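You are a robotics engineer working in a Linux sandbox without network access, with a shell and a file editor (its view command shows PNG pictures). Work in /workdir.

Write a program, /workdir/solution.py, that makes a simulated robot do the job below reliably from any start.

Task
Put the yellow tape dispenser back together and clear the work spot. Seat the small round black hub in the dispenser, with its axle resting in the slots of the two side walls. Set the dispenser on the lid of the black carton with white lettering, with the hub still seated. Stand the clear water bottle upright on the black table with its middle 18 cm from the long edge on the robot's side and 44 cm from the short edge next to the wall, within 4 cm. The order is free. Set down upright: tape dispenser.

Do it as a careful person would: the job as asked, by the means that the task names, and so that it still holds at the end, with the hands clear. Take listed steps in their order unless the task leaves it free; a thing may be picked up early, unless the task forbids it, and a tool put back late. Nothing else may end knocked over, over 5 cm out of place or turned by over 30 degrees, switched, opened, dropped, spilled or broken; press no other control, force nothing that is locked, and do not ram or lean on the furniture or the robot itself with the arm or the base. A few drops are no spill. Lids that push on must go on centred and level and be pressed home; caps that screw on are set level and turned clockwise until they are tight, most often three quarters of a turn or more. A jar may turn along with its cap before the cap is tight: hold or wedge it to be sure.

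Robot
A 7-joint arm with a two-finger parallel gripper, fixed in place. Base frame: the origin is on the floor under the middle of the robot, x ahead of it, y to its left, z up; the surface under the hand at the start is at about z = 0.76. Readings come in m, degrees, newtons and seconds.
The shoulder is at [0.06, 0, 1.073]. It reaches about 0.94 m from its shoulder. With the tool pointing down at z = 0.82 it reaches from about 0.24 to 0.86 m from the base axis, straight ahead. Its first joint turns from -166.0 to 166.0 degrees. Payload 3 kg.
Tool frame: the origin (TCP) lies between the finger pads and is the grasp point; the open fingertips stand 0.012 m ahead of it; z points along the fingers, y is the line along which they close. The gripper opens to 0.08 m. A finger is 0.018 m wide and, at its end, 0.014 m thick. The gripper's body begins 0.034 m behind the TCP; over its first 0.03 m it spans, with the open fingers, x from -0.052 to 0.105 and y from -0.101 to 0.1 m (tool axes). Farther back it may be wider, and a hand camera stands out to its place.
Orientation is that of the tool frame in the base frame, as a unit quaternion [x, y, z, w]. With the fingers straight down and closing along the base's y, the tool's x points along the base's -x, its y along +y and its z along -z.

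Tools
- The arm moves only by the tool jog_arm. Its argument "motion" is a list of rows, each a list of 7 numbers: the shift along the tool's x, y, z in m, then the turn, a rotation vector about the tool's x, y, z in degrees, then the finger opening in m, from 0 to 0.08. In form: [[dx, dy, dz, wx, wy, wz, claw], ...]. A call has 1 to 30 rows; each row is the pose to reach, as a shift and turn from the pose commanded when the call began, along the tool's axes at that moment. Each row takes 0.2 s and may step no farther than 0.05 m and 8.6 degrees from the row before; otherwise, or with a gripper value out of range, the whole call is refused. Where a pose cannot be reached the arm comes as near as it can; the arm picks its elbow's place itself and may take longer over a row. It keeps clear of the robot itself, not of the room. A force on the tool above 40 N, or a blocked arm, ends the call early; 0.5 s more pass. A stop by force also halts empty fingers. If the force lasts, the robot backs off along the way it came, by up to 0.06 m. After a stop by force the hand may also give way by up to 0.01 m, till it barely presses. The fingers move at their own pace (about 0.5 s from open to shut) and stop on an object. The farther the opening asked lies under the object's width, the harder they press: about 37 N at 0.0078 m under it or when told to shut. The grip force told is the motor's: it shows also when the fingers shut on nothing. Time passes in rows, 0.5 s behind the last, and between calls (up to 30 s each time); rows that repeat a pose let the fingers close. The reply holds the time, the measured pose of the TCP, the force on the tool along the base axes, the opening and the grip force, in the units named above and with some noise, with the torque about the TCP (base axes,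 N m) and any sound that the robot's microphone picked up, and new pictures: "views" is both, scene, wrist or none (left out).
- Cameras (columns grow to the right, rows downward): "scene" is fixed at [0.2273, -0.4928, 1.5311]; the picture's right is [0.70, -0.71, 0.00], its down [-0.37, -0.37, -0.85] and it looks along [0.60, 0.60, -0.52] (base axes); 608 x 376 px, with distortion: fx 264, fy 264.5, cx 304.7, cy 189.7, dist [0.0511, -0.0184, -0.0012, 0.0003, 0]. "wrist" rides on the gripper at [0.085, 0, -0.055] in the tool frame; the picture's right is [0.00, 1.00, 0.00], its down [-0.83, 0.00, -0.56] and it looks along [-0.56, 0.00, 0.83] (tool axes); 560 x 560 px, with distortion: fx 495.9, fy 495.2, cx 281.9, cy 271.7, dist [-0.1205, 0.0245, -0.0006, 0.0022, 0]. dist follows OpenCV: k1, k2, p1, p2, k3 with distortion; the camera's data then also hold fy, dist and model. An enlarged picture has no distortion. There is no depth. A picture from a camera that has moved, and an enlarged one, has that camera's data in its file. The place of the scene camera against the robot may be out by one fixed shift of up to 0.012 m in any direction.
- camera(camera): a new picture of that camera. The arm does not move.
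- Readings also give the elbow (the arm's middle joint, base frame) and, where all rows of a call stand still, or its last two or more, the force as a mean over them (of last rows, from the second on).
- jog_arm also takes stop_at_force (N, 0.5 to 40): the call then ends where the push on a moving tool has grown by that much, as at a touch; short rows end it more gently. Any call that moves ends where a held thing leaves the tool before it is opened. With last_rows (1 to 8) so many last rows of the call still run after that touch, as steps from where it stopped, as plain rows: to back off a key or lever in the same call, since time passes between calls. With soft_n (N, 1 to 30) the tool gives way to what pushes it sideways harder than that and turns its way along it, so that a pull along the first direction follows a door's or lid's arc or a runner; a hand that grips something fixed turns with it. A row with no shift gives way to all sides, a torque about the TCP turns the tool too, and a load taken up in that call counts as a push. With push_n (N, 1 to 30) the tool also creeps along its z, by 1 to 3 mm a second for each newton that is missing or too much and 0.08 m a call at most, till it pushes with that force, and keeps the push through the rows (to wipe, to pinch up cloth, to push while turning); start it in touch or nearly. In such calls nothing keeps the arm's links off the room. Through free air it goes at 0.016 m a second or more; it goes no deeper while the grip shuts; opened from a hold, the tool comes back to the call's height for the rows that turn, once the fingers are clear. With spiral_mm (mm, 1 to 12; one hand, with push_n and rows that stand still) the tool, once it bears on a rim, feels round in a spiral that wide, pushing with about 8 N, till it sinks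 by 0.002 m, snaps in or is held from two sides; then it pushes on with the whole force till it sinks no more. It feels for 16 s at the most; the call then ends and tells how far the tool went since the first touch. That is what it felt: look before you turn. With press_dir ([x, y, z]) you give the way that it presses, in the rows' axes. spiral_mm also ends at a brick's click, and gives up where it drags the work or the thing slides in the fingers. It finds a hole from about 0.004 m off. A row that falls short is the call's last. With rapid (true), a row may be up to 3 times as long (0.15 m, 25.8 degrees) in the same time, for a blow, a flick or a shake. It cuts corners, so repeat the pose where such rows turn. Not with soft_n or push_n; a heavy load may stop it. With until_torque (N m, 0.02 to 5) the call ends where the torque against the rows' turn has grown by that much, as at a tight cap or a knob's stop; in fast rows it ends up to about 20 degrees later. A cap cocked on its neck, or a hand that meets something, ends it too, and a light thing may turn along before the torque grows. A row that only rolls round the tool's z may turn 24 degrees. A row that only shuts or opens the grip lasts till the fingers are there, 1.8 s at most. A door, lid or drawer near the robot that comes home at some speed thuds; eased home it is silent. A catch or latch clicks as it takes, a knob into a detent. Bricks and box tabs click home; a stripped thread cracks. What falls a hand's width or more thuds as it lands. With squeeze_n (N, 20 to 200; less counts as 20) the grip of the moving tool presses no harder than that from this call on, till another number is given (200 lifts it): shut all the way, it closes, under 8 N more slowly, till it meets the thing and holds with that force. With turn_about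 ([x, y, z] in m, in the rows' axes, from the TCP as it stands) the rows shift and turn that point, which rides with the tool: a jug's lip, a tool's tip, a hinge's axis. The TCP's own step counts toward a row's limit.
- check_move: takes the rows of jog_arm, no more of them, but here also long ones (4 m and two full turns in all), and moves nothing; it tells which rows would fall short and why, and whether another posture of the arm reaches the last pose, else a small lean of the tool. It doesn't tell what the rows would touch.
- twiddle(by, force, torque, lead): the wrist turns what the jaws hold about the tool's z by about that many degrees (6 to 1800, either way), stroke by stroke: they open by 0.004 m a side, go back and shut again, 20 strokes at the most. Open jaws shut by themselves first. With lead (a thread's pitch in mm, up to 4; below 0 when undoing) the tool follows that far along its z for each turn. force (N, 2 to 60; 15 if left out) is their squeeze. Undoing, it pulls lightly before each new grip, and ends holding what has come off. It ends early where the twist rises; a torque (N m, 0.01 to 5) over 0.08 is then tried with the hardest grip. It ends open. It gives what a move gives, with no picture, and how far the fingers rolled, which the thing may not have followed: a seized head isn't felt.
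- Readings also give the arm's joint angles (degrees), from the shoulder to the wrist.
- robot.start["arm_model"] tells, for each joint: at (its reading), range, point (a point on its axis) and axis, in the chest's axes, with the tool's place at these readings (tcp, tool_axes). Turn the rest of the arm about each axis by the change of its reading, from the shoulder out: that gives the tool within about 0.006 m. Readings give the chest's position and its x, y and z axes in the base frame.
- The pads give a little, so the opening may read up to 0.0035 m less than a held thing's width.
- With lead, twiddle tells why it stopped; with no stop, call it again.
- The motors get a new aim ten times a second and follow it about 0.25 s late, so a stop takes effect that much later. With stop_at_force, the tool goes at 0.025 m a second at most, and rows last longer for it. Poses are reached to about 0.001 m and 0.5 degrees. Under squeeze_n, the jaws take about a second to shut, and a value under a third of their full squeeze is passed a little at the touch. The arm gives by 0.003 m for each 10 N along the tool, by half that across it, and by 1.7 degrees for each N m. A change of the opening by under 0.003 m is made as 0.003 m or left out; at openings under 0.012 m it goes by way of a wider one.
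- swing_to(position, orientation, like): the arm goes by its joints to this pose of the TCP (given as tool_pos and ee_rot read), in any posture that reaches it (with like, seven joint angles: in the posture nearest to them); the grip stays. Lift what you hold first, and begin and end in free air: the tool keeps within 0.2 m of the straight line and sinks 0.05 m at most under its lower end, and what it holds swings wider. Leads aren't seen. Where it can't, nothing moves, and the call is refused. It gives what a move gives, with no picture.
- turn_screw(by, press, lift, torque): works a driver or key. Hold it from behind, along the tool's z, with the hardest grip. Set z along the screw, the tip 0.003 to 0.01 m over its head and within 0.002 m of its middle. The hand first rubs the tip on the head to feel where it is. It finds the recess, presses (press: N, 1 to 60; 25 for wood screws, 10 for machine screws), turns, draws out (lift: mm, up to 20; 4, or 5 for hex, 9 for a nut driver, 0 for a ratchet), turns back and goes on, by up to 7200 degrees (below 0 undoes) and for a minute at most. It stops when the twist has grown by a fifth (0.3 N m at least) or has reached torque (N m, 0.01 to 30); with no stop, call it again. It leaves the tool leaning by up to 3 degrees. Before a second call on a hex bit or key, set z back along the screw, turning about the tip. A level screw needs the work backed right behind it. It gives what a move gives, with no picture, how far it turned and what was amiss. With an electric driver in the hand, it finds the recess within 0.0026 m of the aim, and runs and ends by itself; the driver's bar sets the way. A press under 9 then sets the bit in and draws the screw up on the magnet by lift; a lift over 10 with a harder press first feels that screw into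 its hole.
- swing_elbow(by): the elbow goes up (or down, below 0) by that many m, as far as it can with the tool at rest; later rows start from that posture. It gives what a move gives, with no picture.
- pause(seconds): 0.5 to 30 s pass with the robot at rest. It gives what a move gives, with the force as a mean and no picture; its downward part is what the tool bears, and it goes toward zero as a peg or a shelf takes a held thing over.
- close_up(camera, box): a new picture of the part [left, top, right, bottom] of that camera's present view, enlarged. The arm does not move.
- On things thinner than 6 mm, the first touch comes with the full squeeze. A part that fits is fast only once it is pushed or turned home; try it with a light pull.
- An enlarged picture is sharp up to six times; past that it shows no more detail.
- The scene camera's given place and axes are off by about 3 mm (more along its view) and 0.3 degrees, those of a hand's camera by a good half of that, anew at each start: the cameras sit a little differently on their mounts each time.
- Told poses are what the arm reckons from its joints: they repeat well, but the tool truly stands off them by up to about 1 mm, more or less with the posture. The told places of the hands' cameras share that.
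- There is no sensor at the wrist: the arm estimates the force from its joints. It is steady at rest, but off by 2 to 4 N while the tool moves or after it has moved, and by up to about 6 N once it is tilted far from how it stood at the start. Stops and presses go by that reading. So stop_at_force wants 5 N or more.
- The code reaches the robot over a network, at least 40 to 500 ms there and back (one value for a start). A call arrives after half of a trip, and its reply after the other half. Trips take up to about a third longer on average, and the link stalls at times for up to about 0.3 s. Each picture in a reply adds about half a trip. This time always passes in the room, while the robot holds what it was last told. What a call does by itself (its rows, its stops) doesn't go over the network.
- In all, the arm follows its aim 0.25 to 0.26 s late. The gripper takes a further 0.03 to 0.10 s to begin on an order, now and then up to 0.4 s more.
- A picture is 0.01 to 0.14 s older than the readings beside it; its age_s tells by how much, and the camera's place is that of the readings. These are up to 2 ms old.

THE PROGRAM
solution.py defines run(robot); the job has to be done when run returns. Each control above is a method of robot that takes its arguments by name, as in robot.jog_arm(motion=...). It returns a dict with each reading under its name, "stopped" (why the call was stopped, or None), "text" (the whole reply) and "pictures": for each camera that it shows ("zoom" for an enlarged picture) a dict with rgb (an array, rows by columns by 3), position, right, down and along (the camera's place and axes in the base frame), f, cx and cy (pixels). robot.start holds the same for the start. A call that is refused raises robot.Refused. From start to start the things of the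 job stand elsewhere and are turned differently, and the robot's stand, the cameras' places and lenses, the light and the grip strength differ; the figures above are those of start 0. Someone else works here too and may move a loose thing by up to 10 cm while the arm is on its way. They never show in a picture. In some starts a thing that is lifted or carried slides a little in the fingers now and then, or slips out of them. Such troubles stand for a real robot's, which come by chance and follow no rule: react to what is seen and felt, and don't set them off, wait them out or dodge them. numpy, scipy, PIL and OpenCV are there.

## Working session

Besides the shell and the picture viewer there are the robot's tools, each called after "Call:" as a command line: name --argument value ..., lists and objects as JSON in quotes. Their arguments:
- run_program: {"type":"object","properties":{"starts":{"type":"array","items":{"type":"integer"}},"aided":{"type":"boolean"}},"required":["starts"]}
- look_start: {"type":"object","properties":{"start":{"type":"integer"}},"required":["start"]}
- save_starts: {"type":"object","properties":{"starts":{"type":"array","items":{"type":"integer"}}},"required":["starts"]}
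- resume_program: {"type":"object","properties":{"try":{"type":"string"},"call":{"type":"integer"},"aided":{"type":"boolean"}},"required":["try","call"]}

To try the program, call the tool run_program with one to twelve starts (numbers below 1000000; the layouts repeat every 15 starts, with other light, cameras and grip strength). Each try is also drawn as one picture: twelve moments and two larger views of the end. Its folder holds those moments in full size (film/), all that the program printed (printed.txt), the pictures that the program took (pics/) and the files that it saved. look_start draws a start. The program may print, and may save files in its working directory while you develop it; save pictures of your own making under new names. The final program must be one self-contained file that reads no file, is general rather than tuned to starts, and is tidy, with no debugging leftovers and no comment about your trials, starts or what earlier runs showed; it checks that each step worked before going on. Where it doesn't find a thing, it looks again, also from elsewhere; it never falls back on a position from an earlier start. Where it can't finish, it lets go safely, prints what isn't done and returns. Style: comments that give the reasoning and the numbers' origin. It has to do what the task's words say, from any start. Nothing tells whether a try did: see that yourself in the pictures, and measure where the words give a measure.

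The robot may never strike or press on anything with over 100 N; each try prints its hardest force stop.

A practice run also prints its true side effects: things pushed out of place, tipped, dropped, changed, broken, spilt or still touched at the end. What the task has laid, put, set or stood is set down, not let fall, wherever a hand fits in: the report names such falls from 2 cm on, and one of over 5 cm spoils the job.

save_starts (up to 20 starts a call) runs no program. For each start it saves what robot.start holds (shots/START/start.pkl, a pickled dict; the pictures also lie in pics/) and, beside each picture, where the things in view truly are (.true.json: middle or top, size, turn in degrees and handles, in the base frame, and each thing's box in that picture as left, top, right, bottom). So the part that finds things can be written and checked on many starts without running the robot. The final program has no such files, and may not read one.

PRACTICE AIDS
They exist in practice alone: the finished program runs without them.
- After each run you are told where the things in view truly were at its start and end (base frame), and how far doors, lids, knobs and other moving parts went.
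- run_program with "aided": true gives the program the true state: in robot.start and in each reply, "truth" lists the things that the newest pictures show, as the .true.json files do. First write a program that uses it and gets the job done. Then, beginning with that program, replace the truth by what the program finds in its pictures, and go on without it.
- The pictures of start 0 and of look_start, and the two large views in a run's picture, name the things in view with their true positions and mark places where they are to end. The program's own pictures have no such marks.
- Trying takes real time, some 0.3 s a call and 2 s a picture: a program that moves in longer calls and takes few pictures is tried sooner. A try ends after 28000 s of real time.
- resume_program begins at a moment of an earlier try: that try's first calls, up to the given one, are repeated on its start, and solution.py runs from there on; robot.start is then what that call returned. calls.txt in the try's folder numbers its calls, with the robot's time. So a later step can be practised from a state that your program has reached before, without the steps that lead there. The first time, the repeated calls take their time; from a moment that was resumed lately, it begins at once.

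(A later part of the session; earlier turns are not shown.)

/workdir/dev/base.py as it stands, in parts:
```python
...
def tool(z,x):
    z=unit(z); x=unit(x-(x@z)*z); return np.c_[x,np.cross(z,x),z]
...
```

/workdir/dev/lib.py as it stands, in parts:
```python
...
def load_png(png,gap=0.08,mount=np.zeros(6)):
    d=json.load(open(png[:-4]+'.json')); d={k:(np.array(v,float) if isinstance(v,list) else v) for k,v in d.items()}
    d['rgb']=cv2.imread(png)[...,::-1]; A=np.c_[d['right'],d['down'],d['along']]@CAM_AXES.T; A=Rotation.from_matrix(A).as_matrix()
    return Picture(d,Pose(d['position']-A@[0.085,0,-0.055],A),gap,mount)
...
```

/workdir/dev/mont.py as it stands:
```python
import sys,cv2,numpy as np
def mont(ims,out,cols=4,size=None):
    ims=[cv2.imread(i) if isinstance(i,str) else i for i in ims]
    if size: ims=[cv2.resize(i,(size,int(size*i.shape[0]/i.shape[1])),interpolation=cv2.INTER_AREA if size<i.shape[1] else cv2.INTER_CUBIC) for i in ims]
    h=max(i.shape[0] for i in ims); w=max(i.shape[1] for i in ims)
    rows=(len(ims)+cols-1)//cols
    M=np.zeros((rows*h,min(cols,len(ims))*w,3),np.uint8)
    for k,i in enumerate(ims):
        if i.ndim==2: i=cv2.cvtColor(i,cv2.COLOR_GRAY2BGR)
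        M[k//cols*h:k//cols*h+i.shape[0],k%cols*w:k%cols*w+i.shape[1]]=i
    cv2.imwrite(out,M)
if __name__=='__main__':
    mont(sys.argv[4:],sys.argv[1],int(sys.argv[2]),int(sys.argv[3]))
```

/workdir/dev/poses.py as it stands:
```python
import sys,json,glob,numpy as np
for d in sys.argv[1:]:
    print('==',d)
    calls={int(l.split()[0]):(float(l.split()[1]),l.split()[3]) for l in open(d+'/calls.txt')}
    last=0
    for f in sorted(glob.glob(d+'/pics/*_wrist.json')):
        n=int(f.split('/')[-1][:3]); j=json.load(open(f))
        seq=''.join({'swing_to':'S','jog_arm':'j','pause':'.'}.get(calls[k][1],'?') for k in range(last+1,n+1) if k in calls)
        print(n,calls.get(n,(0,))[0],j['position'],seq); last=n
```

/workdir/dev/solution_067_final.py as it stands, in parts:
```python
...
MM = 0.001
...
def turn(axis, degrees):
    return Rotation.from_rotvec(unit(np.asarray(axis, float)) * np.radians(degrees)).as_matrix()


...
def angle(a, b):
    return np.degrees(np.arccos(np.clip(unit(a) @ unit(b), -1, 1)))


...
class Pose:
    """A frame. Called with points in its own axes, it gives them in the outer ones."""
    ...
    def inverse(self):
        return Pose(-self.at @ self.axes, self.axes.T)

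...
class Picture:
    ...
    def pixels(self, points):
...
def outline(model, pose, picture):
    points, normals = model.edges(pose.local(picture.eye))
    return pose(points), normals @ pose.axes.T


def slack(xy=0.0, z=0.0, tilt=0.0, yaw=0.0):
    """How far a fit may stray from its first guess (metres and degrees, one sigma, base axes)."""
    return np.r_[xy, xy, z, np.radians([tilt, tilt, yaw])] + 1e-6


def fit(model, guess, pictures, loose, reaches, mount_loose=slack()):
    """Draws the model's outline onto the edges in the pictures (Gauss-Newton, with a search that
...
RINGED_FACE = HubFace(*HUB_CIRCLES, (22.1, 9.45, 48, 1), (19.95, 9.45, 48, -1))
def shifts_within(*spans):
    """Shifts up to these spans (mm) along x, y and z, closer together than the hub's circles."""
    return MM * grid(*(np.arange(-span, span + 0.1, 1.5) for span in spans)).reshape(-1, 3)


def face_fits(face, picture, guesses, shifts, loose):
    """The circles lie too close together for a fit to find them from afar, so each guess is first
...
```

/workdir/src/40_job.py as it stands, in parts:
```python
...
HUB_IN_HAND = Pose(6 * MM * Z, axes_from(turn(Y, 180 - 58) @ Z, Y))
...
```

```bash
cd /workdir; head -110 runs/069_start152/log.txt | cut -c1-250
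```

```text
[   0.0 #0] > survey
[  32.3 #21]   find_lid [ 716.3  444.2 1037.5] az0.0 zt0.0@134   shares[0.69, 0.3, 0.39, 0.86, 0.87, 0.73]
[  32.3 #21]   survey None  
[  32.3 #21] > calibrate
[  38.0 #24]   find_hub [ 565.9 -165.5  781.5] az-0.7 zt11.3@36   shares[0.68, 0.95, 0.93, 0.95]
[  52.4 #32]   calibrate None   shares[0.97, 0.39, 0.89, 0.89, 0.76, 0.96]
[  60.0 #35]   find_dispenser [947.2 -51.1 760. ] az-96.5 zt0.0@80   shares[0.95, 0.95, 0.47, 0.47, 0.21]
[  64.4 #37]   find_hub [ 564.1 -165.3  781.1] az-0.7 zt13.4@30   shares[0.7, 0.95, 0.95, 0.95]
[  64.4 #37] > bring_to_work_spot
[  72.3 #42]   refit Dispenser [948.1 -50.1 760.4] az-96.7 zt0.0@7 shares[0.95]
[  74.4 #44]   refit Dispenser [947.7 -50.6 760.6] az-96.6 zt0.0@-24 shares[1.0]
[  83.2 #50]   feel False  | q[-1 70 -4 52 -1 34 96] gap 0.0449 F[-0.5  1.5 -0.6] z 0.8282
[  83.2 #50]   approach [947.6 -51.2 760.6] az-96.6 zt0.0@-24  
[  88.3 #53]   clasp None  | q[ 0 60 -4 68 -1 27 97] gap 0.0139 F[-1.9 -0.3  0.4] z 0.8342
[  93.0 #56]    stopped: stopped in row 4: the held thing left the tool; the commanded pose is now the measured one [0.7, -1.6, -2.6] 0.0
[  93.0 #56] !! SETBACK what was held has slipped out of the fingers
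[  93.0 #56] > recover
[  97.5 #59]   recover None  
[ 100.9 #61]   find_dispenser [869.5 -97.4 760.8] az-67.0 zt0.0@59   shares[0.96, 0.96, 0.34, 0.51, 0.11]
[ 105.2 #64]   find_hub [ 564.2 -165.7  781.1] az0.0 zt13.3@31   shares[0.7, 0.95, 0.95, 0.95]
[ 105.2 #64] > bring_to_work_spot
[ 113.3 #69]   refit Dispenser [870.3 -95.2 760.9] az-67.2 zt0.0@-7 shares[0.94]
[ 115.3 #71]   refit Dispenser [870.6 -95.8 760.8] az-67.2 zt0.0@-48 shares[0.93]
[ 122.0 #75]   feel False  | q[  0  70  -9  47 -12  56  70] gap 0.0799 F[-0.1 -0.8 -1.8] z 0.8229
[ 122.0 #75]   approach [871.1 -96.8 760.8] az-67.2 zt0.0@-48  
[ 125.2 #77]   clasp None  | q[  0  70  -9  47 -12  56  70] gap 0.0637 F[-1.9 -0.4 -2.2] z 0.8229
[ 130.7 #80]    sunk 4.1 z [ 0.85  -0.178  0.874]
[ 147.7 #91]    stopped: stopped in row 14: the force on the tool changed by as much as was asked; the commanded pose now lies on the r [-0.6, 0.5, -5.9] 0.0624
[ 148.9 #92]   feel True  | q[ -79   49   48  100  -36   71 -158] gap 0.0624 F[ 0.4  0.  -6.2] z 0.8274
[ 153.3 #95]   bring_to_work_spot None  
[ 159.1 #98]   find_dispenser [ 531.8 -369.8  760.3] az142.4 zt0.0@38   shares[1.0, 1.0, 0.22, 0.51, 0.07]
[ 162.0 #100]   find_hub [ 564.3 -165.6  781.1] az0.1 zt13.3@31   shares[0.7, 0.94, 0.94, 0.93]
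[ 162.0 #100] > take_hub
[ 170.1 #105]   refit_hub [ 565.5 -164.9  781.6] az-78.8 zt12.4@31 None shares[0.94]
[ 172.1 #107]   refit_hub [ 565.2 -165.2  781.8] az-78.8 zt12.5@31 None shares[0.96]
[ 178.8 #111]   feel False  | q[-21  27   1 132 138  28  12] gap 0.0785 F[ 2.   1.3 -1.6] z 0.7862
[ 178.8 #111]   approach [ 565.2 -165.2  781.8] az-78.8 zt12.5@31  
[ 182.0 #113]   clasp None  | q[-21  27   1 132 138  28  12] gap 0.0739 F[ 1.8  1.4 -1.9] z 0.7862
[ 184.1 #114]   take_hub None  
[ 184.1 #114] > seat_hub
[ 193.4 #118]   hub_in_hand [ 1.8 -0.8  2.6] az89.7 zt108.4@-0   shares[0.7, 0.72, 0.7, 0.7]
[ 193.4 #118]   refit Dispenser [ 532.7 -370.3  760. ] az142.5 zt0.0@25 shares[0.94]
[ 196.5 #120]   hub_in_hand [ 2.5 -0.8  2.2] az88.9 zt105.4@-1   shares[0.48, 0.71, 0.7, 0.53]
[ 196.5 #120]   refit Dispenser [ 533.2 -369.   759.9] az142.4 zt0.0@32 shares[0.97]
[ 196.5 #120]   aim_at_slots [ 560.8 -387.   835.1] az-128.3 zt164.6@52   shares[0.94]
[ 203.8 #125]    stopped: stopped in row 10: the force on the tool changed by as much as was asked; the commanded pose now lies on the r [-2.0, -0.5, 0.1] 0.0736
[ 206.5 #127]    stopped: stopped in row 4: the force on the tool changed by as much as was asked; the commanded pose now lies on the ro [-2.2, -1.3, 0.6] 0.0736
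[ 208.9 #129]    stopped: stopped in row 3: the force on the tool changed by as much as was asked; the commanded pose now lies on the ro [0.4, -2.0, 0.4] 0.0736
[ 211.4 #131]    stopped: stopped in row 3: the force on the tool changed by as much as was asked; the commanded pose now lies on the ro [-0.9, -3.4, -0.8] 0.0736
[ 212.6 #132]   feel True  | q[ -47   31    7  108   17   43 -105] gap 0.0736 F[-3.7 -3.1 -1.5] z 0.8618
[ 221.3 #140]    stopped: stopped in row 5: the force on the tool changed by as much as was asked; the commanded pose now lies on the ro [-0.7, -0.1, -1.2] 0.0736
[ 223.8 #142]    stopped: stopped in row 3: the force on the tool changed by as much as was asked; the commanded pose now lies on the ro [1.1, 0.9, -1.8] 0.0736
[ 224.9 #143]   feel True  | q[ -47   31    7  108   17   43 -106] gap 0.0736 F[ 0.  -1.4 -2.5] z 0.8601
[ 234.3 #152]    stopped: stopped in row 5: the force on the tool changed by as much as was asked; the commanded pose now lies on the ro [-3.5, -2.2, 2.2] 0.0736
[ 236.7 #154]    stopped: stopped in row 3: the force on the tool changed by as much as was asked; the commanded pose now lies on the ro [-2.5, -2.9, -0.2] 0.0736
[ 237.8 #155]   feel True  | q[ -47   31    7  107   17   44 -105] gap 0.0736 F[-3.  -3.2 -0.5] z 0.8609
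[ 247.3 #164]    stopped: stopped in row 5: the force on the tool changed by as much as was asked; the commanded pose now lies on the ro [-0.9, -1.9, 0.3] 0.0736
[ 249.7 #166]    stopped: stopped in row 3: the force on the tool changed by as much as was asked; the commanded pose now lies on the ro [-3.2, -3.1, -1.2] 0.0736
[ 252.0 #168]    stopped: stopped in row 2: the force on the tool changed by as much as was asked; the commanded pose now lies on the ro [-2.0, -0.1, 0.8] 0.0736
[ 253.2 #169]   feel True  | q[ -48   31    7  108   17   43 -106] gap 0.0736 F[-2.4 -1.3  0.1] z 0.8593
[ 262.6 #178]    stopped: stopped in row 4: the force on the tool changed by as much as was asked; the commanded pose now lies on the ro [-3.6, -3.9, 0.2] 0.0736
[ 265.0 #180]    stopped: stopped in row 3: the force on the tool changed by as much as was asked; the commanded pose now lies on the ro [-2.1, -2.0, -0.4] 0.0736
[ 266.1 #181]   feel True  | q[ -47   32    7  107   17   43 -105] gap 0.0736 F[-3.3 -1.2 -1.1] z 0.8596
[ 271.2 #185]   hub_in_hand [ 0.4 -0.8  3. ] az89.6 zt106.6@-0   shares[0.52, 0.65, 0.73, 0.58]
[ 271.2 #185]   refit Dispenser [ 534.1 -369.5  760. ] az143.4 zt0.0@25 shares[0.94]
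[ 274.2 #187]   hub_in_hand [-5.2 -0.5  7. ] az88.4 zt109.6@-2   shares[0.5, 0.72, 0.64, 0.72]
[ 274.2 #187]   refit Dispenser [ 534.7 -368.2  759.9] az143.3 zt0.0@30 shares[0.97]
[ 274.2 #187]   aim_at_slots [ 556.8 -393.2  837.4] az-128.0 zt160.3@52   shares[0.94]
[ 285.0 #195]    stopped: stopped in row 14: the force on the tool changed by as much as was asked; the commanded pose now lies on the r [-3.4, -0.7, 0.9] 0.0733
[ 287.4 #197]    stopped: stopped in row 3: the force on the tool changed by as much as was asked; the commanded pose now lies on the ro [-2.9, -3.2, 1.1] 0.0733
[ 288.5 #198]   feel True  | q[ -50   32    9  106   21   45 -110] gap 0.0733 F[-3.1 -0.4 -1.5] z 0.8586
[ 298.0 #207]    stopped: stopped in row 5: the force on the tool changed by as much as was asked; the commanded pose now lies on the ro [0.0, 0.6, -2.1] 0.0733
[ 300.4 #209]    stopped: stopped in row 3: the force on the tool changed by as much as was asked; the commanded pose now lies on the ro [0.6, 1.4, -0.2] 0.0733
[ 301.5 #210]   feel True  | q[ -50   32    9  106   21   45 -111] gap 0.0733 F[ 0.7  1.3 -1. ] z 0.8575
[ 310.8 #219]    stopped: stopped in row 4: the force on the tool changed by as much as was asked; the commanded pose now lies on the ro [-4.0, -3.3, -0.8] 0.0733
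[ 313.1 #221]    stopped: stopped in row 3: the force on the tool changed by as much as was asked; the commanded pose now lies on the ro [-2.2, -1.2, -0.3] 0.0733
[ 314.3 #222]   feel True  | q[ -50   32    9  107   21   45 -110] gap 0.0733 F[-1.5 -2.2  0. ] z 0.8591
[ 323.7 #231]    stopped: stopped in row 4: the force on the tool changed by as much as was asked; the commanded pose now lies on the ro [-3.5, -1.7, -1.1] 0.0733
[ 326.0 #233]    stopped: stopped in row 3: the force on the tool changed by as much as was asked; the commanded pose now lies on the ro [-0.8, -1.0, -0.2] 0.0733
[ 327.2 #234]   feel True  | q[ -50   32    9  108   22   45 -111] gap 0.0733 F[-1.  -1.1 -1. ] z 0.8608
[ 335.6 #242]    stopped: stopped in row 4: the force on the tool changed by as much as was asked; the commanded pose now lies on the ro [-1.4, -1.9, -1.1] 0.0733
[ 338.0 #244]    stopped: stopped in row 3: the force on the tool changed by as much as was asked; the commanded pose now lies on the ro [-2.5, -1.5, -1.3] 0.0733
[ 339.2 #245]   feel True  | q[ -50   33    9  105   21   46 -110] gap 0.0733 F[-3.  -1.5 -1. ] z 0.8619
[ 341.6 #247] !! SETBACK the hub does not go down into the slots
[ 341.6 #247] > recover
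[ 350.3 #251]    sunk 1.9 z [ 0.561 -0.166  0.866]
[ 354.6 #254]    stopped: stopped in row 7: the force on the tool changed by as much as was asked; the commanded pose now lies on the ro [-2.6, 0.2, -1.1] 0.0733
[ 357.0 #256]    stopped: stopped in row 3: the force on the tool changed by as much as was asked; the commanded pose now lies on the ro [-1.5, 0.9, -0.5] 0.0733
[ 358.2 #257]   feel True  | q[-11  25  -8 133 136  30  18] gap 0.0733 F[-1.6  0.8 -0.4] z 0.8019
[ 362.3 #260]   recover None  
[ 368.0 #263]   find_dispenser [ 533.8 -367.7  759.9] az143.1 zt0.0@-19   shares[1.0, 1.0, 0.29, 0.43, 0.08]
[ 396.2 #276]   find_hub_in_dispenser None   shares[0.03, 0.0, 0.15, 0.09, 0.02, 0.03]
[ 400.3 #278]   find_hub [ 579.7 -193.9  766. ] az0.0 zt0.2@98   shares[0.9, 0.71, 0.75, 0.63]
[ 400.3 #278] > take_hub
[ 407.1 #283]   refit_hub [ 578.7 -194.4  767.1] az90.0 zt0.5@30 None shares[0.96]
[ 409.1 #285]   refit_hub [ 579.4 -193.8  767.4] az90.0 zt0.2@52 None shares[0.95]
[ 420.8 #294]   feel False  | q[-14  54  -2  80 -10  90 -12] gap 0.0799 F[ 0.1 -1.2 -0.2] z 0.7791
[ 420.8 #294]   approach [ 579.4 -193.8  767.4] az90.0 zt0.2@52  
[ 426.8 #296] !! SETBACK the fingers closed to 0 mm
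[ 426.8 #296] > recover
[ 431.6 #299]   recover None  
[ 436.0 #302]   find_dispenser [ 533.5 -367.6  760.3] az143.1 zt0.0@104   shares[1.0, 1.0, 0.67, 0.67, 0.12]
[ 463.8 #315]   find_hub_in_dispenser None   shares[0.03, 0.0, 0.12, 0.09, 0.07, 0.03]
[ 512.2 #339]   find_hub [393.6 -14.8 766. ] az-0.0 zt1.1@50   shares[0.4, 0.37, 0.86, 0.56, 0.62, 0.55]
[ 512.2 #339] > take_hub
[ 519.0 #344]   refit_hub [394.3 -15.  766.2] az90.0 zt0.5@72 None shares[0.68]
[ 521.0 #346]   refit_hub [394.2 -14.7 765.9] az90.0 zt0.4@59 None shares[0.65, 0.94]
[ 532.7 #355]   feel False  | q[ -2  27   0 133  -2  65   0] gap 0.0799 F[2.4 0.  0.4] z 0.7778
[ 532.7 #355]   approach [394.2 -14.7 765.9] az90.0 zt0.4@59  
[ 538.7 #357] !! SETBACK the fingers closed to 0 mm
```

View /workdir/runs/069_start154/film.png

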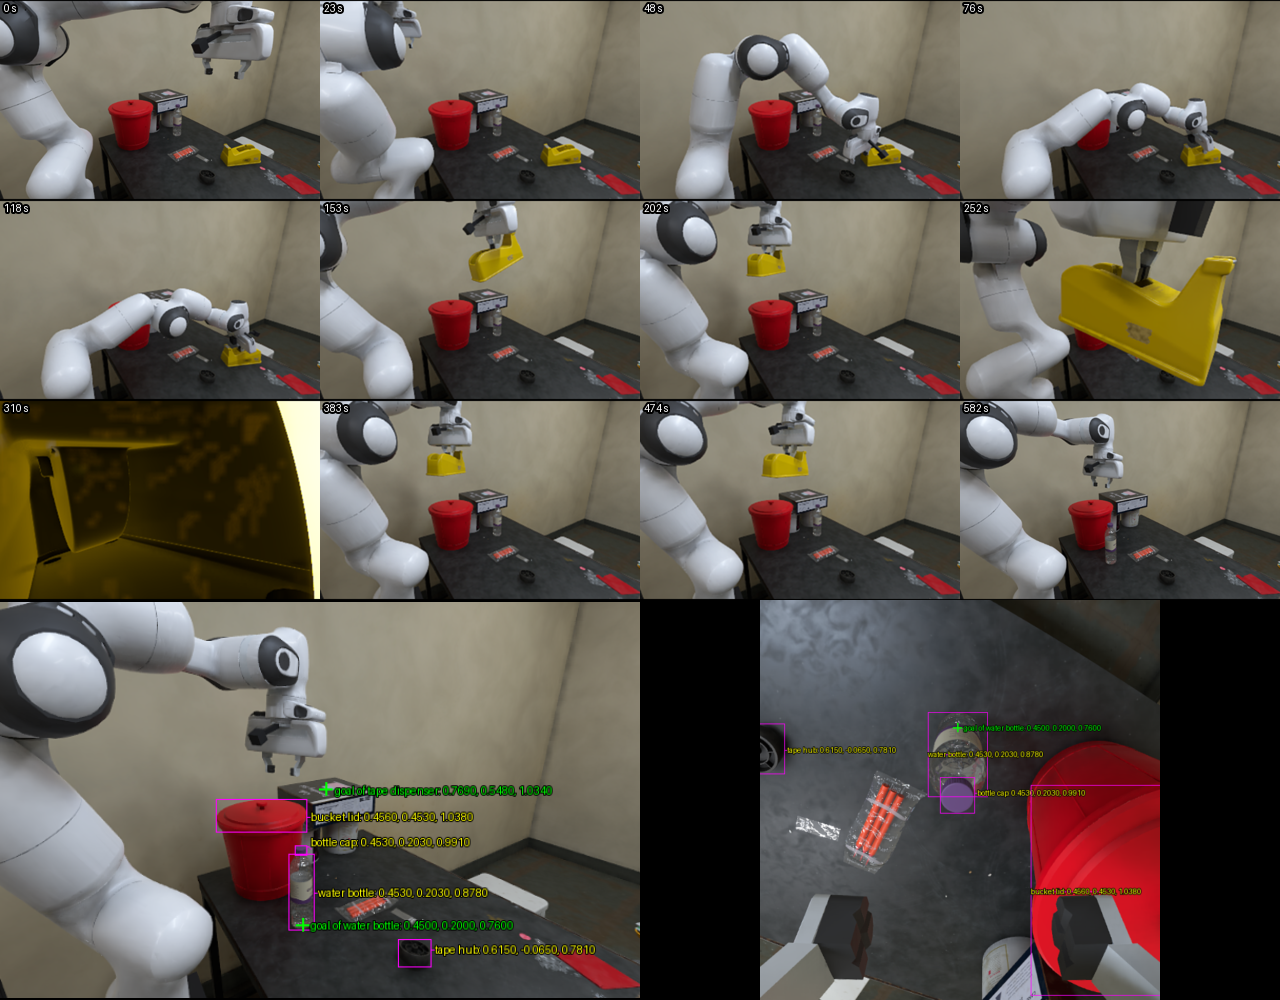

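```bash
cd /workdir; python3 dev/poses.py runs/069_start152 | head -40 | cut -c1-60; sed -n '112,133p' runs/069_start152/trace.txt | cut -c1-200
```

```text
== runs/069_start152
0 0 [0.32, 0.068, 1.3222] 
3 4.3 [0.1586, 0.2728, 1.4312] SSj
6 9.1 [0.2962, 0.1671, 1.4311] SjS
8 11.8 [0.349, 0.0007, 1.431] jS
11 15.6 [0.2968, -0.1657, 1.431] jSj
13 20.8 [0.1586, -0.2722, 1.431] SS
18 28.6 [0.2197, 0.3148, 1.3884] SjSjS
21 32.3 [0.1588, 0.2725, 1.4314] jSj
23 37.2 [0.2971, 0.1663, 1.4313] SS
26 41.6 [0.4505, 0.2662, 1.3564] jSj
30 49.1 [0.4764, -0.1308, 1.0783] SjSj
33 56.3 [0.542, -0.0527, 0.946] SjS
35 60.0 [0.5341, -0.1666, 0.9593] Sj
38 66.4 [0.5462, -0.3014, 0.9796] Sjj
40 70.6 [0.6225, -0.1897, 0.9516] SS
44 74.4 [0.7068, -0.037, 1.0745] jjjj
47 77.4 [0.4908, -0.1411, 1.072] j.j
53 88.3 [0.8713, 0.0445, 0.9569] .j.jj.
56 93.0 [0.8905, 0.0404, 0.9167] jjj
77 125.2 [0.6914, -0.1456, 1.1297] jjjSjSSjjSSjjjjj.j.j.
80 130.7 [0.4857, -0.1679, 1.0717] jjj
86 139.7 [0.8243, 0.0073, 0.9313] jjjjjj
89 143.2 [0.8317, -0.0061, 0.89] jjj
121 197.9 [0.3612, -0.3137, 1.1179] .j.jjjSSjSjjSSjjjjj.j.j.
124 201.2 [0.4856, -0.1674, 1.0722] .j.
130 210.1 [0.5139, -0.1613, 0.949] j.j.j.
132 212.6 [0.5458, -0.1582, 0.9163] j.
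145 226.6 [0.4204, -0.568, 0.9708] jj.j.j.j.j.jj
147 228.7 [0.4979, -0.4663, 0.9469] .j
218 309.3 [0.4252, -0.5572, 0.9962] .j.jj.j.jj.j.j.jj.j.j.jj
220 311.9 [0.5007, -0.4672, 0.9496] j.
302 436.0 [0.4387, -0.2155, 1.118] j.jj.j.j.jj.j.jj.j.j.j.j.
305 441.9 [0.4218, -0.5715, 1.0268] SSj
309 452.6 [0.6641, -0.1826, 1.0262] SSjS
313 461.0 [0.572, -0.6167, 1.0272] SSjS
316 466.7 [0.3361, -0.44, 1.0271] SjS
318 469.6 [0.502, -0.1179, 1.0727] jS
324 485.4 [0.6269, -0.1934, 0.9413] SjSjSS
326 490.5 [0.5966, -0.1928, 0.9112] jS
111 178.8 p[0.5614, -0.1664, 0.7862] r[0.913, 0.103, 0.395, 0.0] q[-21, 27, 1, 132, 138, 28, 12] gap 0.0785 0.0 F[2.0, 1.3, -1.6] T[-0.01, -0.12, -0.16]
112 180.9 p[0.5614, -0.1664, 0.7862] r[0.913, 0.103, 0.395, 0.0] q[-21, 27, 1, 132, 138, 28, 12] gap 0.0739 22.3 F[2.0, 1.2, -1.7] T[-0.01, -0.16, -0.17]
113 182.0 p[0.5614, -0.1664, 0.7862] r[0.913, 0.103, 0.395, 0.0] q[-21, 27, 1, 132, 138, 28, 12] gap 0.0739 21.5 F[1.8, 1.4, -1.9] T[-0.01, -0.17, -0.17]
114 184.1 p[0.5614, -0.1666, 0.8662] r[0.913, 0.104, 0.394, 0.0] q[-22, 15, 4, 136, 128, 22, 25] gap 0.0739 21.6 F[-1.3, 2.8, -1.9] T[-0.08, -0.28, -0.3]
115 188.2 p[0.6278, -0.3096, 1.0296] r[0.303, 0.823, 0.365, 0.313] q[-41, 15, 3, 115, 74, 53, -48] gap 0.0739 21.9 F[-1.9, 1.2, -1.9] T[0.0, -0.35, -0.36]
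116 191.3 p[0.4252, -0.4692, 1.103] r[-0.483, 0.85, 0.115, 0.175] q[-61, 15, 2, 94, 20, 85, -122] gap 0.0736 26.7 F[-0.7, -0.3, -1.7] T[0.09, -0.12, -0.1]
117 192.5 p[0.4825, -0.4878, 0.9678] r[-0.427, 0.862, 0.121, 0.246] q[-64, 29, 8, 94, 28, 70, -122] gap 0.0736 26.2 F[2.0, 0.9, -2.5] T[-0.04, 0.03, -0.11]
118 193.4 p[0.4824, -0.4878, 0.9678] r[-0.427, 0.862, 0.121, 0.246] q[-63, 29, 8, 94, 28, 70, -122] gap 0.0736 27.0 F[0.7, -0.2, -0.1] T[-0.02, 0.05, -0.09]
119 195.6 p[0.5582, -0.3892, 0.9206] r[-0.435, 0.886, 0.069, 0.145] q[-49, 26, 8, 107, 20, 50, -107] gap 0.0736 26.3 F[-0.7, 1.0, -2.8] T[-0.05, -0.1, -0.2]
120 196.5 p[0.5585, -0.3889, 0.9208] r[-0.436, 0.885, 0.07, 0.146] q[-49, 26, 8, 107, 20, 51, -107] gap 0.0736 26.9 F[1.7, -0.2, -1.1] T[0.01, 0.09, -0.09]
121 197.9 p[0.5607, -0.3871, 0.8911] r[-0.429, 0.893, 0.06, 0.118] q[-47, 28, 7, 108, 16, 47, -104] gap 0.0736 26.3 F[-0.6, 0.3, -0.8] T[-0.13, -0.14, 0.0]
122 199.1 p[0.5608, -0.3871, 0.8911] r[-0.429, 0.893, 0.06, 0.118] q[-47, 28, 7, 108, 17, 47, -104] gap 0.0736 27.2 F[-1.1, -0.1, -1.7] T[-0.05, -0.22, -0.01]
123 199.9 p[0.5606, -0.3872, 0.8912] r[-0.433, 0.891, 0.058, 0.121] q[-47, 28, 7, 108, 17, 46, -105] gap 0.0736 26.9 F[-0.5, 1.4, -1.3] T[-0.12, -0.07, 0.0]
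124 201.2 p[0.5607, -0.3871, 0.891] r[-0.433, 0.891, 0.058, 0.121] q[-47, 28, 7, 108, 17, 46, -105] gap 0.0736 26.4 F[-0.4, 1.4, -1.3] T[-0.12, -0.07, 0.01]
125 203.8 p[0.5598, -0.3885, 0.867] r[-0.432, 0.892, 0.058, 0.121] q[-47, 31, 7, 108, 17, 44, -105] gap 0.0736 26.2 F[-2.0, -0.5, 0.1] T[-0.19, -0.21, -0.24]
126 205.0 p[0.5603, -0.388, 0.867] r[-0.431, 0.893, 0.057, 0.119] q[-47, 30, 7, 108, 17, 44, -105] gap 0.0736 26.6 F[-3.5, -0.7, 0.4] T[-0.29, -0.2, -0.26]
127 206.5 p[0.5607, -0.3889, 0.8633] r[-0.432, 0.892, 0.057, 0.119] q[-47, 31, 7, 108, 17, 43, -105] gap 0.0736 26.5 F[-2.2, -1.3, 0.6] T[-0.15, -0.03, -0.11]
128 207.7 p[0.5606, -0.3885, 0.8633] r[-0.432, 0.892, 0.056, 0.12] q[-47, 31, 7, 108, 17, 43, -105] gap 0.0736 26.6 F[-0.4, -2.6, -0.5] T[-0.11, 0.04, -0.08]
129 208.9 p[0.5607, -0.3882, 0.8614] r[-0.433, 0.892, 0.057, 0.121] q[-47, 31, 7, 108, 17, 43, -106] gap 0.0736 26.7 F[0.4, -2.0, 0.4] T[-0.1, -0.03, 0.14]
130 210.1 p[0.5608, -0.3881, 0.8614] r[-0.433, 0.892, 0.057, 0.121] q[-47, 31, 7, 108, 17, 43, -106] gap 0.0736 26.4 F[0.3, -2.3, 0.2] T[-0.11, -0.02, 0.15]
131 211.4 p[0.5598, -0.3887, 0.8613] r[-0.432, 0.892, 0.056, 0.121] q[-47, 31, 7, 108, 17, 43, -106] gap 0.0736 27.1 F[-0.9, -3.4, -0.8] T[0.15, 0.04, 0.07]
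132 212.6 p[0.5606, -0.3881, 0.8618] r[-0.433, 0.892, 0.057, 0.119] q[-47, 31, 7, 108, 17, 43, -105] gap 0.0736 26.7 F[-3.7, -3.1, -1.5] T[-0.04, -0.2, 0.07]
```

```bash
cd /workdir; python3 - <<'EOF'
from PIL import Image, ImageDraw
import glob
ns=[132,145,147,218,220,324]
W=Image.new('RGB',(3*560,2*560))
for k,n in enumerate(ns):
    im=Image.open(f'runs/069_start152/pics/{n:03d}_wrist.png').convert('RGB')
    ImageDraw.Draw(im).text((4,4),str(n),fill='red')
    W.paste(im,(k%3*560,k//3*560))
W.save('v/s152.png')
EOF
grep -h "hub_in_hand" runs/069_start1[45]*/log.txt | cut -c1-120
```

```text
[ 209.0 #132]   hub_in_hand [0.2 0.3 6.8] az90.3 zt118.0@0   shares[0.67, 0.97, 0.97, 0.97]
[ 212.0 #134]   hub_in_hand [0.3 0.5 7.2] az90.3 zt118.0@0   shares[0.55, 0.98, 0.98, 0.98]
[ 270.7 #182]   hub_in_hand [-1.7 -0.3  5.4] az90.3 zt122.3@0   shares[0.55, 0.98, 0.98, 0.98]
[ 273.7 #184]   hub_in_hand [-1.8 -0.2  5.4] az90.3 zt122.3@0   shares[0.61, 0.98, 0.98, 0.98]
[ 177.6 #120]   hub_in_hand [ 0.2 -0.5  7.4] az89.7 zt119.1@-0   shares[0.54, 0.99, 0.99, 0.99]
[ 180.5 #122]   hub_in_hand [ 0.7 -0.3  7.4] az89.8 zt119.1@-0   shares[0.57, 0.99, 0.99, 0.99]
[ 155.0 #99]   hub_in_hand [-1.4  0.5  6.1] az90.0 zt121.8@-0   shares[0.59, 0.97, 0.97, 0.97]
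[ 158.1 #101]   hub_in_hand [-1.4  0.7  6.1] az90.0 zt122.0@-0   shares[0.62, 0.98, 0.98, 0.98]
[ 169.5 #97]   hub_in_hand [-2.3 -0.4  6.2] az89.6 zt121.6@-0   shares[0.64, 0.98, 0.98, 0.98]
[ 172.9 #99]   hub_in_hand [-2.4 -0.4  6. ] az89.6 zt121.8@-0   shares[0.64, 0.97, 0.88, 0.97]
[ 163.9 #92]   hub_in_hand [-2.6  0.1  5.9] az89.8 zt121.7@-0   shares[0.69, 0.97, 0.97, 0.97]
[ 167.2 #94]   hub_in_hand [-2.5  0.4  5.8] az89.6 zt122.0@-0   shares[0.68, 0.97, 0.92, 0.86]
[  97.0 #55]   hub_in_hand [-0.7 -0.1  5.7] az89.8 zt121.4@-0   shares[0.62, 0.96, 0.96, 0.85]
[ 100.2 #57]   hub_in_hand [-0.5  0.2  5.9] az89.7 zt121.4@-0   shares[0.58, 0.97, 0.98, 0.94]
[ 147.4 #92]   hub_in_hand [-2.4 -0.5  4.5] az90.2 zt121.9@0   shares[0.69, 0.96, 0.96, 0.96]
[ 150.3 #94]   hub_in_hand [-2.2 -0.5  4.5] az90.2 zt122.1@0   shares[0.73, 0.98, 0.98, 0.98]
[ 193.4 #118]   hub_in_hand [ 1.8 -0.8  2.6] az89.7 zt108.4@-0   shares[0.7, 0.72, 0.7, 0.7]
[ 196.5 #120]   hub_in_hand [ 2.5 -0.8  2.2] az88.9 zt105.4@-1   shares[0.48, 0.71, 0.7, 0.53]
[ 271.2 #185]   hub_in_hand [ 0.4 -0.8  3. ] az89.6 zt106.6@-0   shares[0.52, 0.65, 0.73, 0.58]
[ 274.2 #187]   hub_in_hand [-5.2 -0.5  7. ] az88.4 zt109.6@-2   shares[0.5, 0.72, 0.64, 0.72]
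[ 178.1 #104]   hub_in_hand [1.3 0.4 8.7] az90.0 zt118.5@0   shares[0.57, 0.97, 0.97, 0.97]
[ 181.3 #106]   hub_in_hand [1.2 0.3 8.5] az90.0 zt118.5@0   shares[0.67, 0.96, 0.96, 0.96]
[ 105.3 #63]   hub_in_hand [-0.4 -0.8  5.9] az90.0 zt121.9@0   shares[0.71, 0.94, 0.93, 0.95]
[ 108.5 #65]   hub_in_hand [-0.5 -0.7  6. ] az89.8 zt121.3@-0   shares[0.61, 0.96, 0.95, 0.97]
```

View /workdir/v/s152.png

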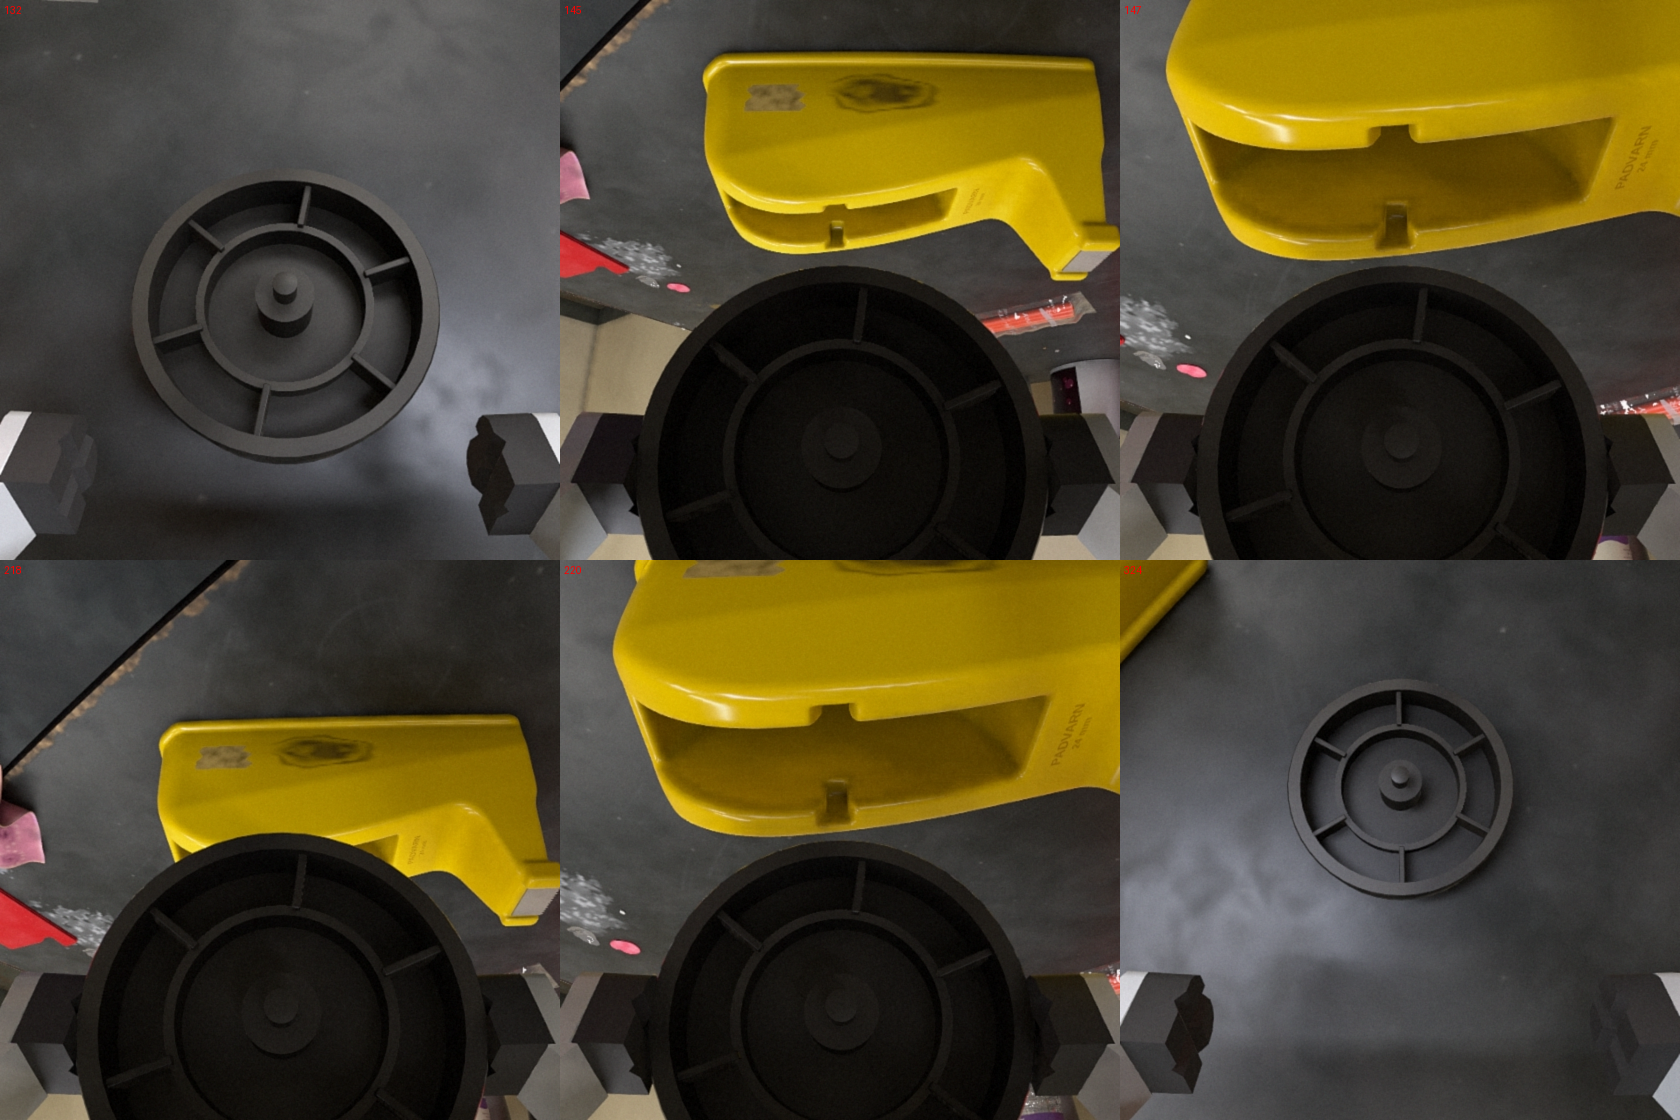

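```bash
cd /workdir; tail -2 runs/069_start152/log.txt | cut -c1-200; cat dev/side.py; ls dev
```

```text
 shares[0.21, 0.25, 0.24, 0.26, 0.3, 0.31]
[1130.7 #651] end mount [-2.32  0.69  4.16] [0.07 0.09 0.18] goal [0.4   0.104 0.76 ]
from lib import *
import re
def arr(s): return np.array([float(x) for x in s.split()])
def by_call(run):
    fs=sorted(glob.glob(run+'/pics/*_wrist.json'),key=lambda f:int(f.split('/')[-1].split('_')[0]))[1:]
    T=[(int(l.split()[0]),np.array(eval(l[l.index('p[')+1:l.index(']')+1]))) for l in open(run+'/trace.txt')]
    kind={int(l.split()[0]):l.split()[3] for l in open(run+'/calls.txt') if l[0].isdigit() or l.strip()[0].isdigit()}
    out={}; k=0
    for f in fs:
        d=json.load(open(f)); A=np.c_[d['right'],d['down'],d['along']]@CAM_AXES.T; at=np.array(d['position'])-A@[0.085,0,-0.055]
        for i in range(k,len(T)):
            if np.linalg.norm(T[i][1]-at)<0.004 and kind.get(T[i][0])=='jog_arm': out[T[i][0]]=f[:-5]+'.png'; k=i+1; break
    return out
def dataset(pattern='/workdir/runs/0[3-9][0-9]_start*'):
    out=[]
    for run in sorted(glob.glob(pattern)):
        if not os.path.exists(run+'/log.txt'): continue
        L=open(run+'/log.txt').read(); m=re.search(r'end mount \[(.*?)\] \[(.*?)\]',L)
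        if not m or '> survey' not in L: continue
        pics=by_call(run)
        mount=np.r_[arr(m[1])*1e-3,np.radians(arr(m[2]))]; last=None
        for l in L.splitlines():
            m=re.match(r'\[.*#(\d+)\]\s+find_dispenser \[(.*?)\] az(\S+)',l)
            if m: last=int(m[1]),Pose(arr(m[2])*1e-3,turn(Z,float(m[3])))
            m=re.match(r'\[.*#(\d+)\]\s+find_hub_in_dispenser (.*?)(?:\| true (\[.*?\]) (\S+) (\S+))?\s+shares',l)
            if m and last:
                for n in range(last[0],int(m[1])+1):
                    f=pics.get(n)
                    if f and n>last[0]: out.append(dict(png=f,mount=mount,disp=last[1],true=m[3] and np.array(eval(m[3])),said=m[2][:24]))
    return out
def prepared(d):
    p=load_png(d['png'],0.08,d['mount'])
    disp,share,_=fit(Dispenser,d['disp'],[p],slack(xy=0.01,z=MM,yaw=5),(6,4,2,1))
    return p,disp,share
def crop(p,at,size=260,gain=1.8,im=None):
    u,v=p.pixels(at).round().astype(int); im=cv2.convertScaleAbs(p.rgb[...,::-1],alpha=gain) if im is None else im
    im=cv2.copyMakeBorder(im,size,size,size,size,0); return im[v+size//2:v+size//2+size,u+size//2:u+size//2+size].copy()
if __name__=='__main__':
    D=dataset(); print(len(D)); ims=[]
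    for d in D:
        p,disp,share=prepared(d); im=crop(p,disp(Dispenser.SEAT),200); h=spot_hub_in(p,disp)
        tag=d['png'].split('/')[3][:3]+'_'+d['png'].split('/')[3][9:]+'/'+d['png'].split('/')[-1][:-10]
        im=np.ascontiguousarray(im); cv2.putText(im,tag,(2,12),0,0.45,(0,255,0) if h else (0,0,255),1); ims.append((h is None,im))
    bad=[i for b,i in ims if b]; good=[i for b,i in ims if not b]; print(len(bad),len(good))
    sel=bad[:36]+good[:12]; sel+=[sel[0]*0]*(-len(sel)%8)
    cv2.imwrite('/tmp/side.png',np.vstack([np.hstack(sel[k:k+8]) for k in range(0,len(sel),8)]))
base.py
build.sh
debug.py
drop.sh
ex1.py
ex2.py
fithub.py
fitmodel.py
gaps.py
geo.py
hull.py
inject.py
inject2.py
inject3.py
inject4.py
kin.py
layout.py
lib.py
mk.sh
mont.py
pk.py
plan.py
poses.py
resume_run.py
side.py
slips.py
solution_042_debug.py
solution_043_debug.py
solution_047_final.py
solution_067_final.py
t.py
t10.py
t11.py
t12.py
t13.py
t14.py
t15.py
t16.py
t17.py
t18.py
t19.py
t2.py
t20.py
t21.py
t22.py
t23.py
t24.py
t25.py
t3.py
t4.py
t5.py
t6.py
t7.py
t8.py
t9.py
```

```bash
cd /workdir/dev; cat lib.py; cat > t26.py <<'EOF'
from lib import *
mount=np.r_[np.array([-2.32,0.69,4.16])*MM,np.radians([0.07,0.09,0.18])]
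ims=[]
for n in (145,147,218,220):
    p=load_png(f'/workdir/runs/069_start152/pics/{n:03d}_wrist.png',0.0736,mount)
    print(n)
    best=None
    for a in range(-20,21,5):
        g=p.tool@Pose(HUB_IN_HAND.at,turn(Y,a)@HUB_IN_HAND.axes)
        sh=shifts_within(21,0,21)@p.tool.axes.T
        (h,s,_),=face_fits(RINGED_FACE,p,[g],sh,slack(5*MM,5*MM,4,4))
        h2,s2,_=fit(RINGED_FACE,h,[p],slack(5*MM,5*MM,4,4),(1.5,1.2,0.8,0.6))
        f=lambda h:( (p.tool.inverse()@h).at*1e3).round(1).tolist()+[round(angle((p.tool.inverse()@h).z,Z),1)]
        print('  ',a,f(h),round(s,2),' again',f(h2),round(s2,2))
        if best is None or s2>best[0]: best=s2,h2
    im=cv2.convertScaleAbs(p.rgb[...,::-1],alpha=4).copy()
    P,N=outline(RINGED_FACE,best[1],p)
    for u,v in p.pixels(P): cv2.circle(im,(int(round(u)),int(round(v))),1,(0,0,255),-1)
    ims.append(im[230:])
cv2.imwrite('/workdir/v/t26.png',np.vstack([np.hstack(ims[:2]),np.hstack(ims[2:])]))
EOF
OMP_NUM_THREADS=1 python3 t26.py
```

```text
import glob,json,pickle,time,sys,os
for _f in sorted(glob.glob('/workdir/src/*.py')): exec(compile(open(_f).read(),_f,'exec'))
from mont import mont
CAM_AXES=np.c_[[0,1,0],[-0.8258,0,-0.564],[-0.564,0,0.8258]]
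def load_png(png,gap=0.08,mount=np.zeros(6)):
    d=json.load(open(png[:-4]+'.json')); d={k:(np.array(v,float) if isinstance(v,list) else v) for k,v in d.items()}
    d['rgb']=cv2.imread(png)[...,::-1]; A=np.c_[d['right'],d['down'],d['along']]@CAM_AXES.T; A=Rotation.from_matrix(A).as_matrix()
    return Picture(d,Pose(d['position']-A@[0.085,0,-0.055],A),gap,mount)
def load_run(run): return [load_png(f) for f in sorted(glob.glob(f'{run}/pics/*_wrist.png'))]
def load_pkl(f,gap=0.08,mount=np.zeros(6)):
    d=pickle.load(open(f,'rb')); return Picture(d['pic'],Pose(d['p'],d['R']),gap,mount)
def draw(pic,model=None,pose=None,gain=1.0,reach=1.0):
    im=cv2.convertScaleAbs(pic.rgb[...,::-1],alpha=gain); im[pic.hidden>0]//=2
    if pose is not None:
        P,N=outline(model,pose,pic); way,found,seen=pic.edges(model,P,N,reach*MM); ok=found&(abs(way)<1.3*(0.3*MM+pic.pixel_size(P)))
        for (u,v),o,f in zip(pic.pixels(P),ok,found): cv2.circle(im,(int(u+.5),int(v+.5)),1,(0,255,0) if o else (0,0,255) if f else (255,80,0),-1)
    return im
def show(p): return None if p is None else (np.round(p.at,4).tolist(),round(bearing(p.x),1),round(angle(p.z,Z),1))
145
   -20 [-3.0, 0.1, 8.4, np.float64(107.1)] 0.75  again [-3.8, 0.1, 9.5, np.float64(117.1)] 0.94
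   -15 [-3.8, 0.1, 9.5, np.float64(116.9)] 0.92  again [-3.9, 0.1, 9.6, np.float64(117.8)] 0.98
   -10 [-3.8, 0.1, 9.6, np.float64(117.7)] 0.98  again [-3.9, 0.1, 9.6, np.float64(117.8)] 0.98
   -5 [-3.9, 0.1, 9.6, np.float64(117.8)] 0.98  again [-3.9, 0.1, 9.6, np.float64(117.8)] 0.98
   0 [-3.9, 0.1, 9.6, np.float64(117.9)] 0.98  again [-3.9, 0.1, 9.6, np.float64(117.8)] 0.98
   5 [-3.9, 0.1, 9.7, np.float64(118.0)] 0.98  again [-3.9, 0.1, 9.6, np.float64(117.8)] 0.98
   10 [-4.2, 0.1, 10.2, np.float64(123.0)] 0.86  again [-3.9, 0.1, 9.6, np.float64(117.9)] 0.98
   15 [-3.9, 0.2, 10.9, np.float64(133.6)] 0.8  again [-3.9, 0.2, 10.8, np.float64(132.9)] 0.82
   20 [-3.7, 0.1, 11.0, np.float64(134.7)] 0.78  again [-3.9, 0.2, 10.9, np.float64(133.1)] 0.8
147
   -20 [-3.2, 0.1, 8.7, np.float64(108.4)] 0.74  again [-3.8, 0.1, 9.5, np.float64(117.0)] 0.94
   -15 [-3.7, 0.1, 9.4, np.float64(115.8)] 0.91  again [-3.9, 0.1, 9.6, np.float64(117.7)] 0.98
   -10 [-3.8, 0.1, 9.6, np.float64(117.6)] 0.98  again [-3.9, 0.1, 9.6, np.float64(117.8)] 0.98
   -5 [-3.9, 0.1, 9.6, np.float64(117.7)] 0.98  again [-3.9, 0.1, 9.6, np.float64(117.8)] 0.98
   0 [-3.9, 0.1, 9.6, np.float64(117.8)] 0.98  again [-3.9, 0.1, 9.6, np.float64(117.8)] 0.98
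   5 [-3.9, 0.1, 9.7, np.float64(118.0)] 0.98  again [-3.9, 0.1, 9.6, np.float64(117.8)] 0.98
   10 [-4.2, 0.2, 10.4, np.float64(125.2)] 0.85  again [-3.9, 0.1, 9.7, np.float64(117.9)] 0.98
   15 [-3.8, 0.2, 10.9, np.float64(133.9)] 0.82  again [-3.8, 0.2, 10.9, np.float64(133.7)] 0.8
   20 [-3.7, 0.2, 11.0, np.float64(135.0)] 0.82  again [-3.8, 0.2, 10.9, np.float64(133.8)] 0.81
218
   -20 [-4.3, 0.1, 8.1, np.float64(109.5)] 0.79  again [-4.9, 0.1, 8.8, np.float64(116.3)] 0.97
   -15 [-4.8, 0.1, 8.7, np.float64(116.3)] 0.96  again [-4.9, 0.1, 8.8, np.float64(116.5)] 0.96
   -10 [-4.9, 0.1, 8.7, np.float64(116.4)] 0.96  again [-4.9, 0.1, 8.8, np.float64(116.5)] 0.96
   -5 [-4.9, 0.1, 8.8, np.float64(116.6)] 0.97  again [-4.9, 0.1, 8.8, np.float64(116.5)] 0.97
   0 [-4.9, 0.1, 8.8, np.float64(116.6)] 0.97  again [-4.9, 0.1, 8.8, np.float64(116.5)] 0.97
   5 [-4.9, 0.1, 8.8, np.float64(116.7)] 0.95  again [-4.9, 0.1, 8.8, np.float64(116.5)] 0.97
   10 [-5.0, 0.1, 10.1, np.float64(132.1)] 0.81  again [-5.0, 0.1, 10.1, np.float64(132.2)] 0.82
   15 [-4.9, 0.1, 10.2, np.float64(132.9)] 0.82  again [-4.9, 0.1, 10.1, np.float64(132.5)] 0.8
   20 [-4.6, 0.1, 10.3, np.float64(135.1)] 0.77  again [-4.9, 0.1, 10.1, np.float64(132.8)] 0.82
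220
   -20 [-9.1, 0.1, 12.1, np.float64(110.6)] 0.88  again [-9.7, 0.0, 12.6, np.float64(116.9)] 0.97
   -15 [-9.7, 0.0, 12.6, np.float64(116.5)] 0.97  again [-9.7, 0.0, 12.7, np.float64(117.1)] 0.97
   -10 [-9.7, 0.0, 12.6, np.float64(117.0)] 0.97  again [-9.7, 0.0, 12.7, np.float64(117.2)] 0.97
   -5 [-9.7, 0.0, 12.7, np.float64(117.2)] 0.97  again [-9.7, 0.0, 12.7, np.float64(117.2)] 0.97
   0 [-9.8, 0.0, 12.7, np.float64(117.3)] 0.97  again [-9.7, 0.0, 12.7, np.float64(117.2)] 0.97
   5 [-9.8, 0.1, 12.7, np.float64(117.5)] 0.97  again [-9.8, 0.0, 12.7, np.float64(117.2)] 0.97
   10 [-10.0, 0.0, 13.6, np.float64(126.7)] 0.83  again [-9.8, 0.1, 12.8, np.float64(118.1)] 0.94
   15 [-9.4, 0.1, 14.0, np.float64(133.7)] 0.79  again [-9.5, 0.1, 14.0, np.float64(133.2)] 0.83
   20 [-9.4, 0.0, 14.1, np.float64(134.7)] 0.79  again [-9.4, 0.1, 14.0, np.float64(133.6)] 0.81
```

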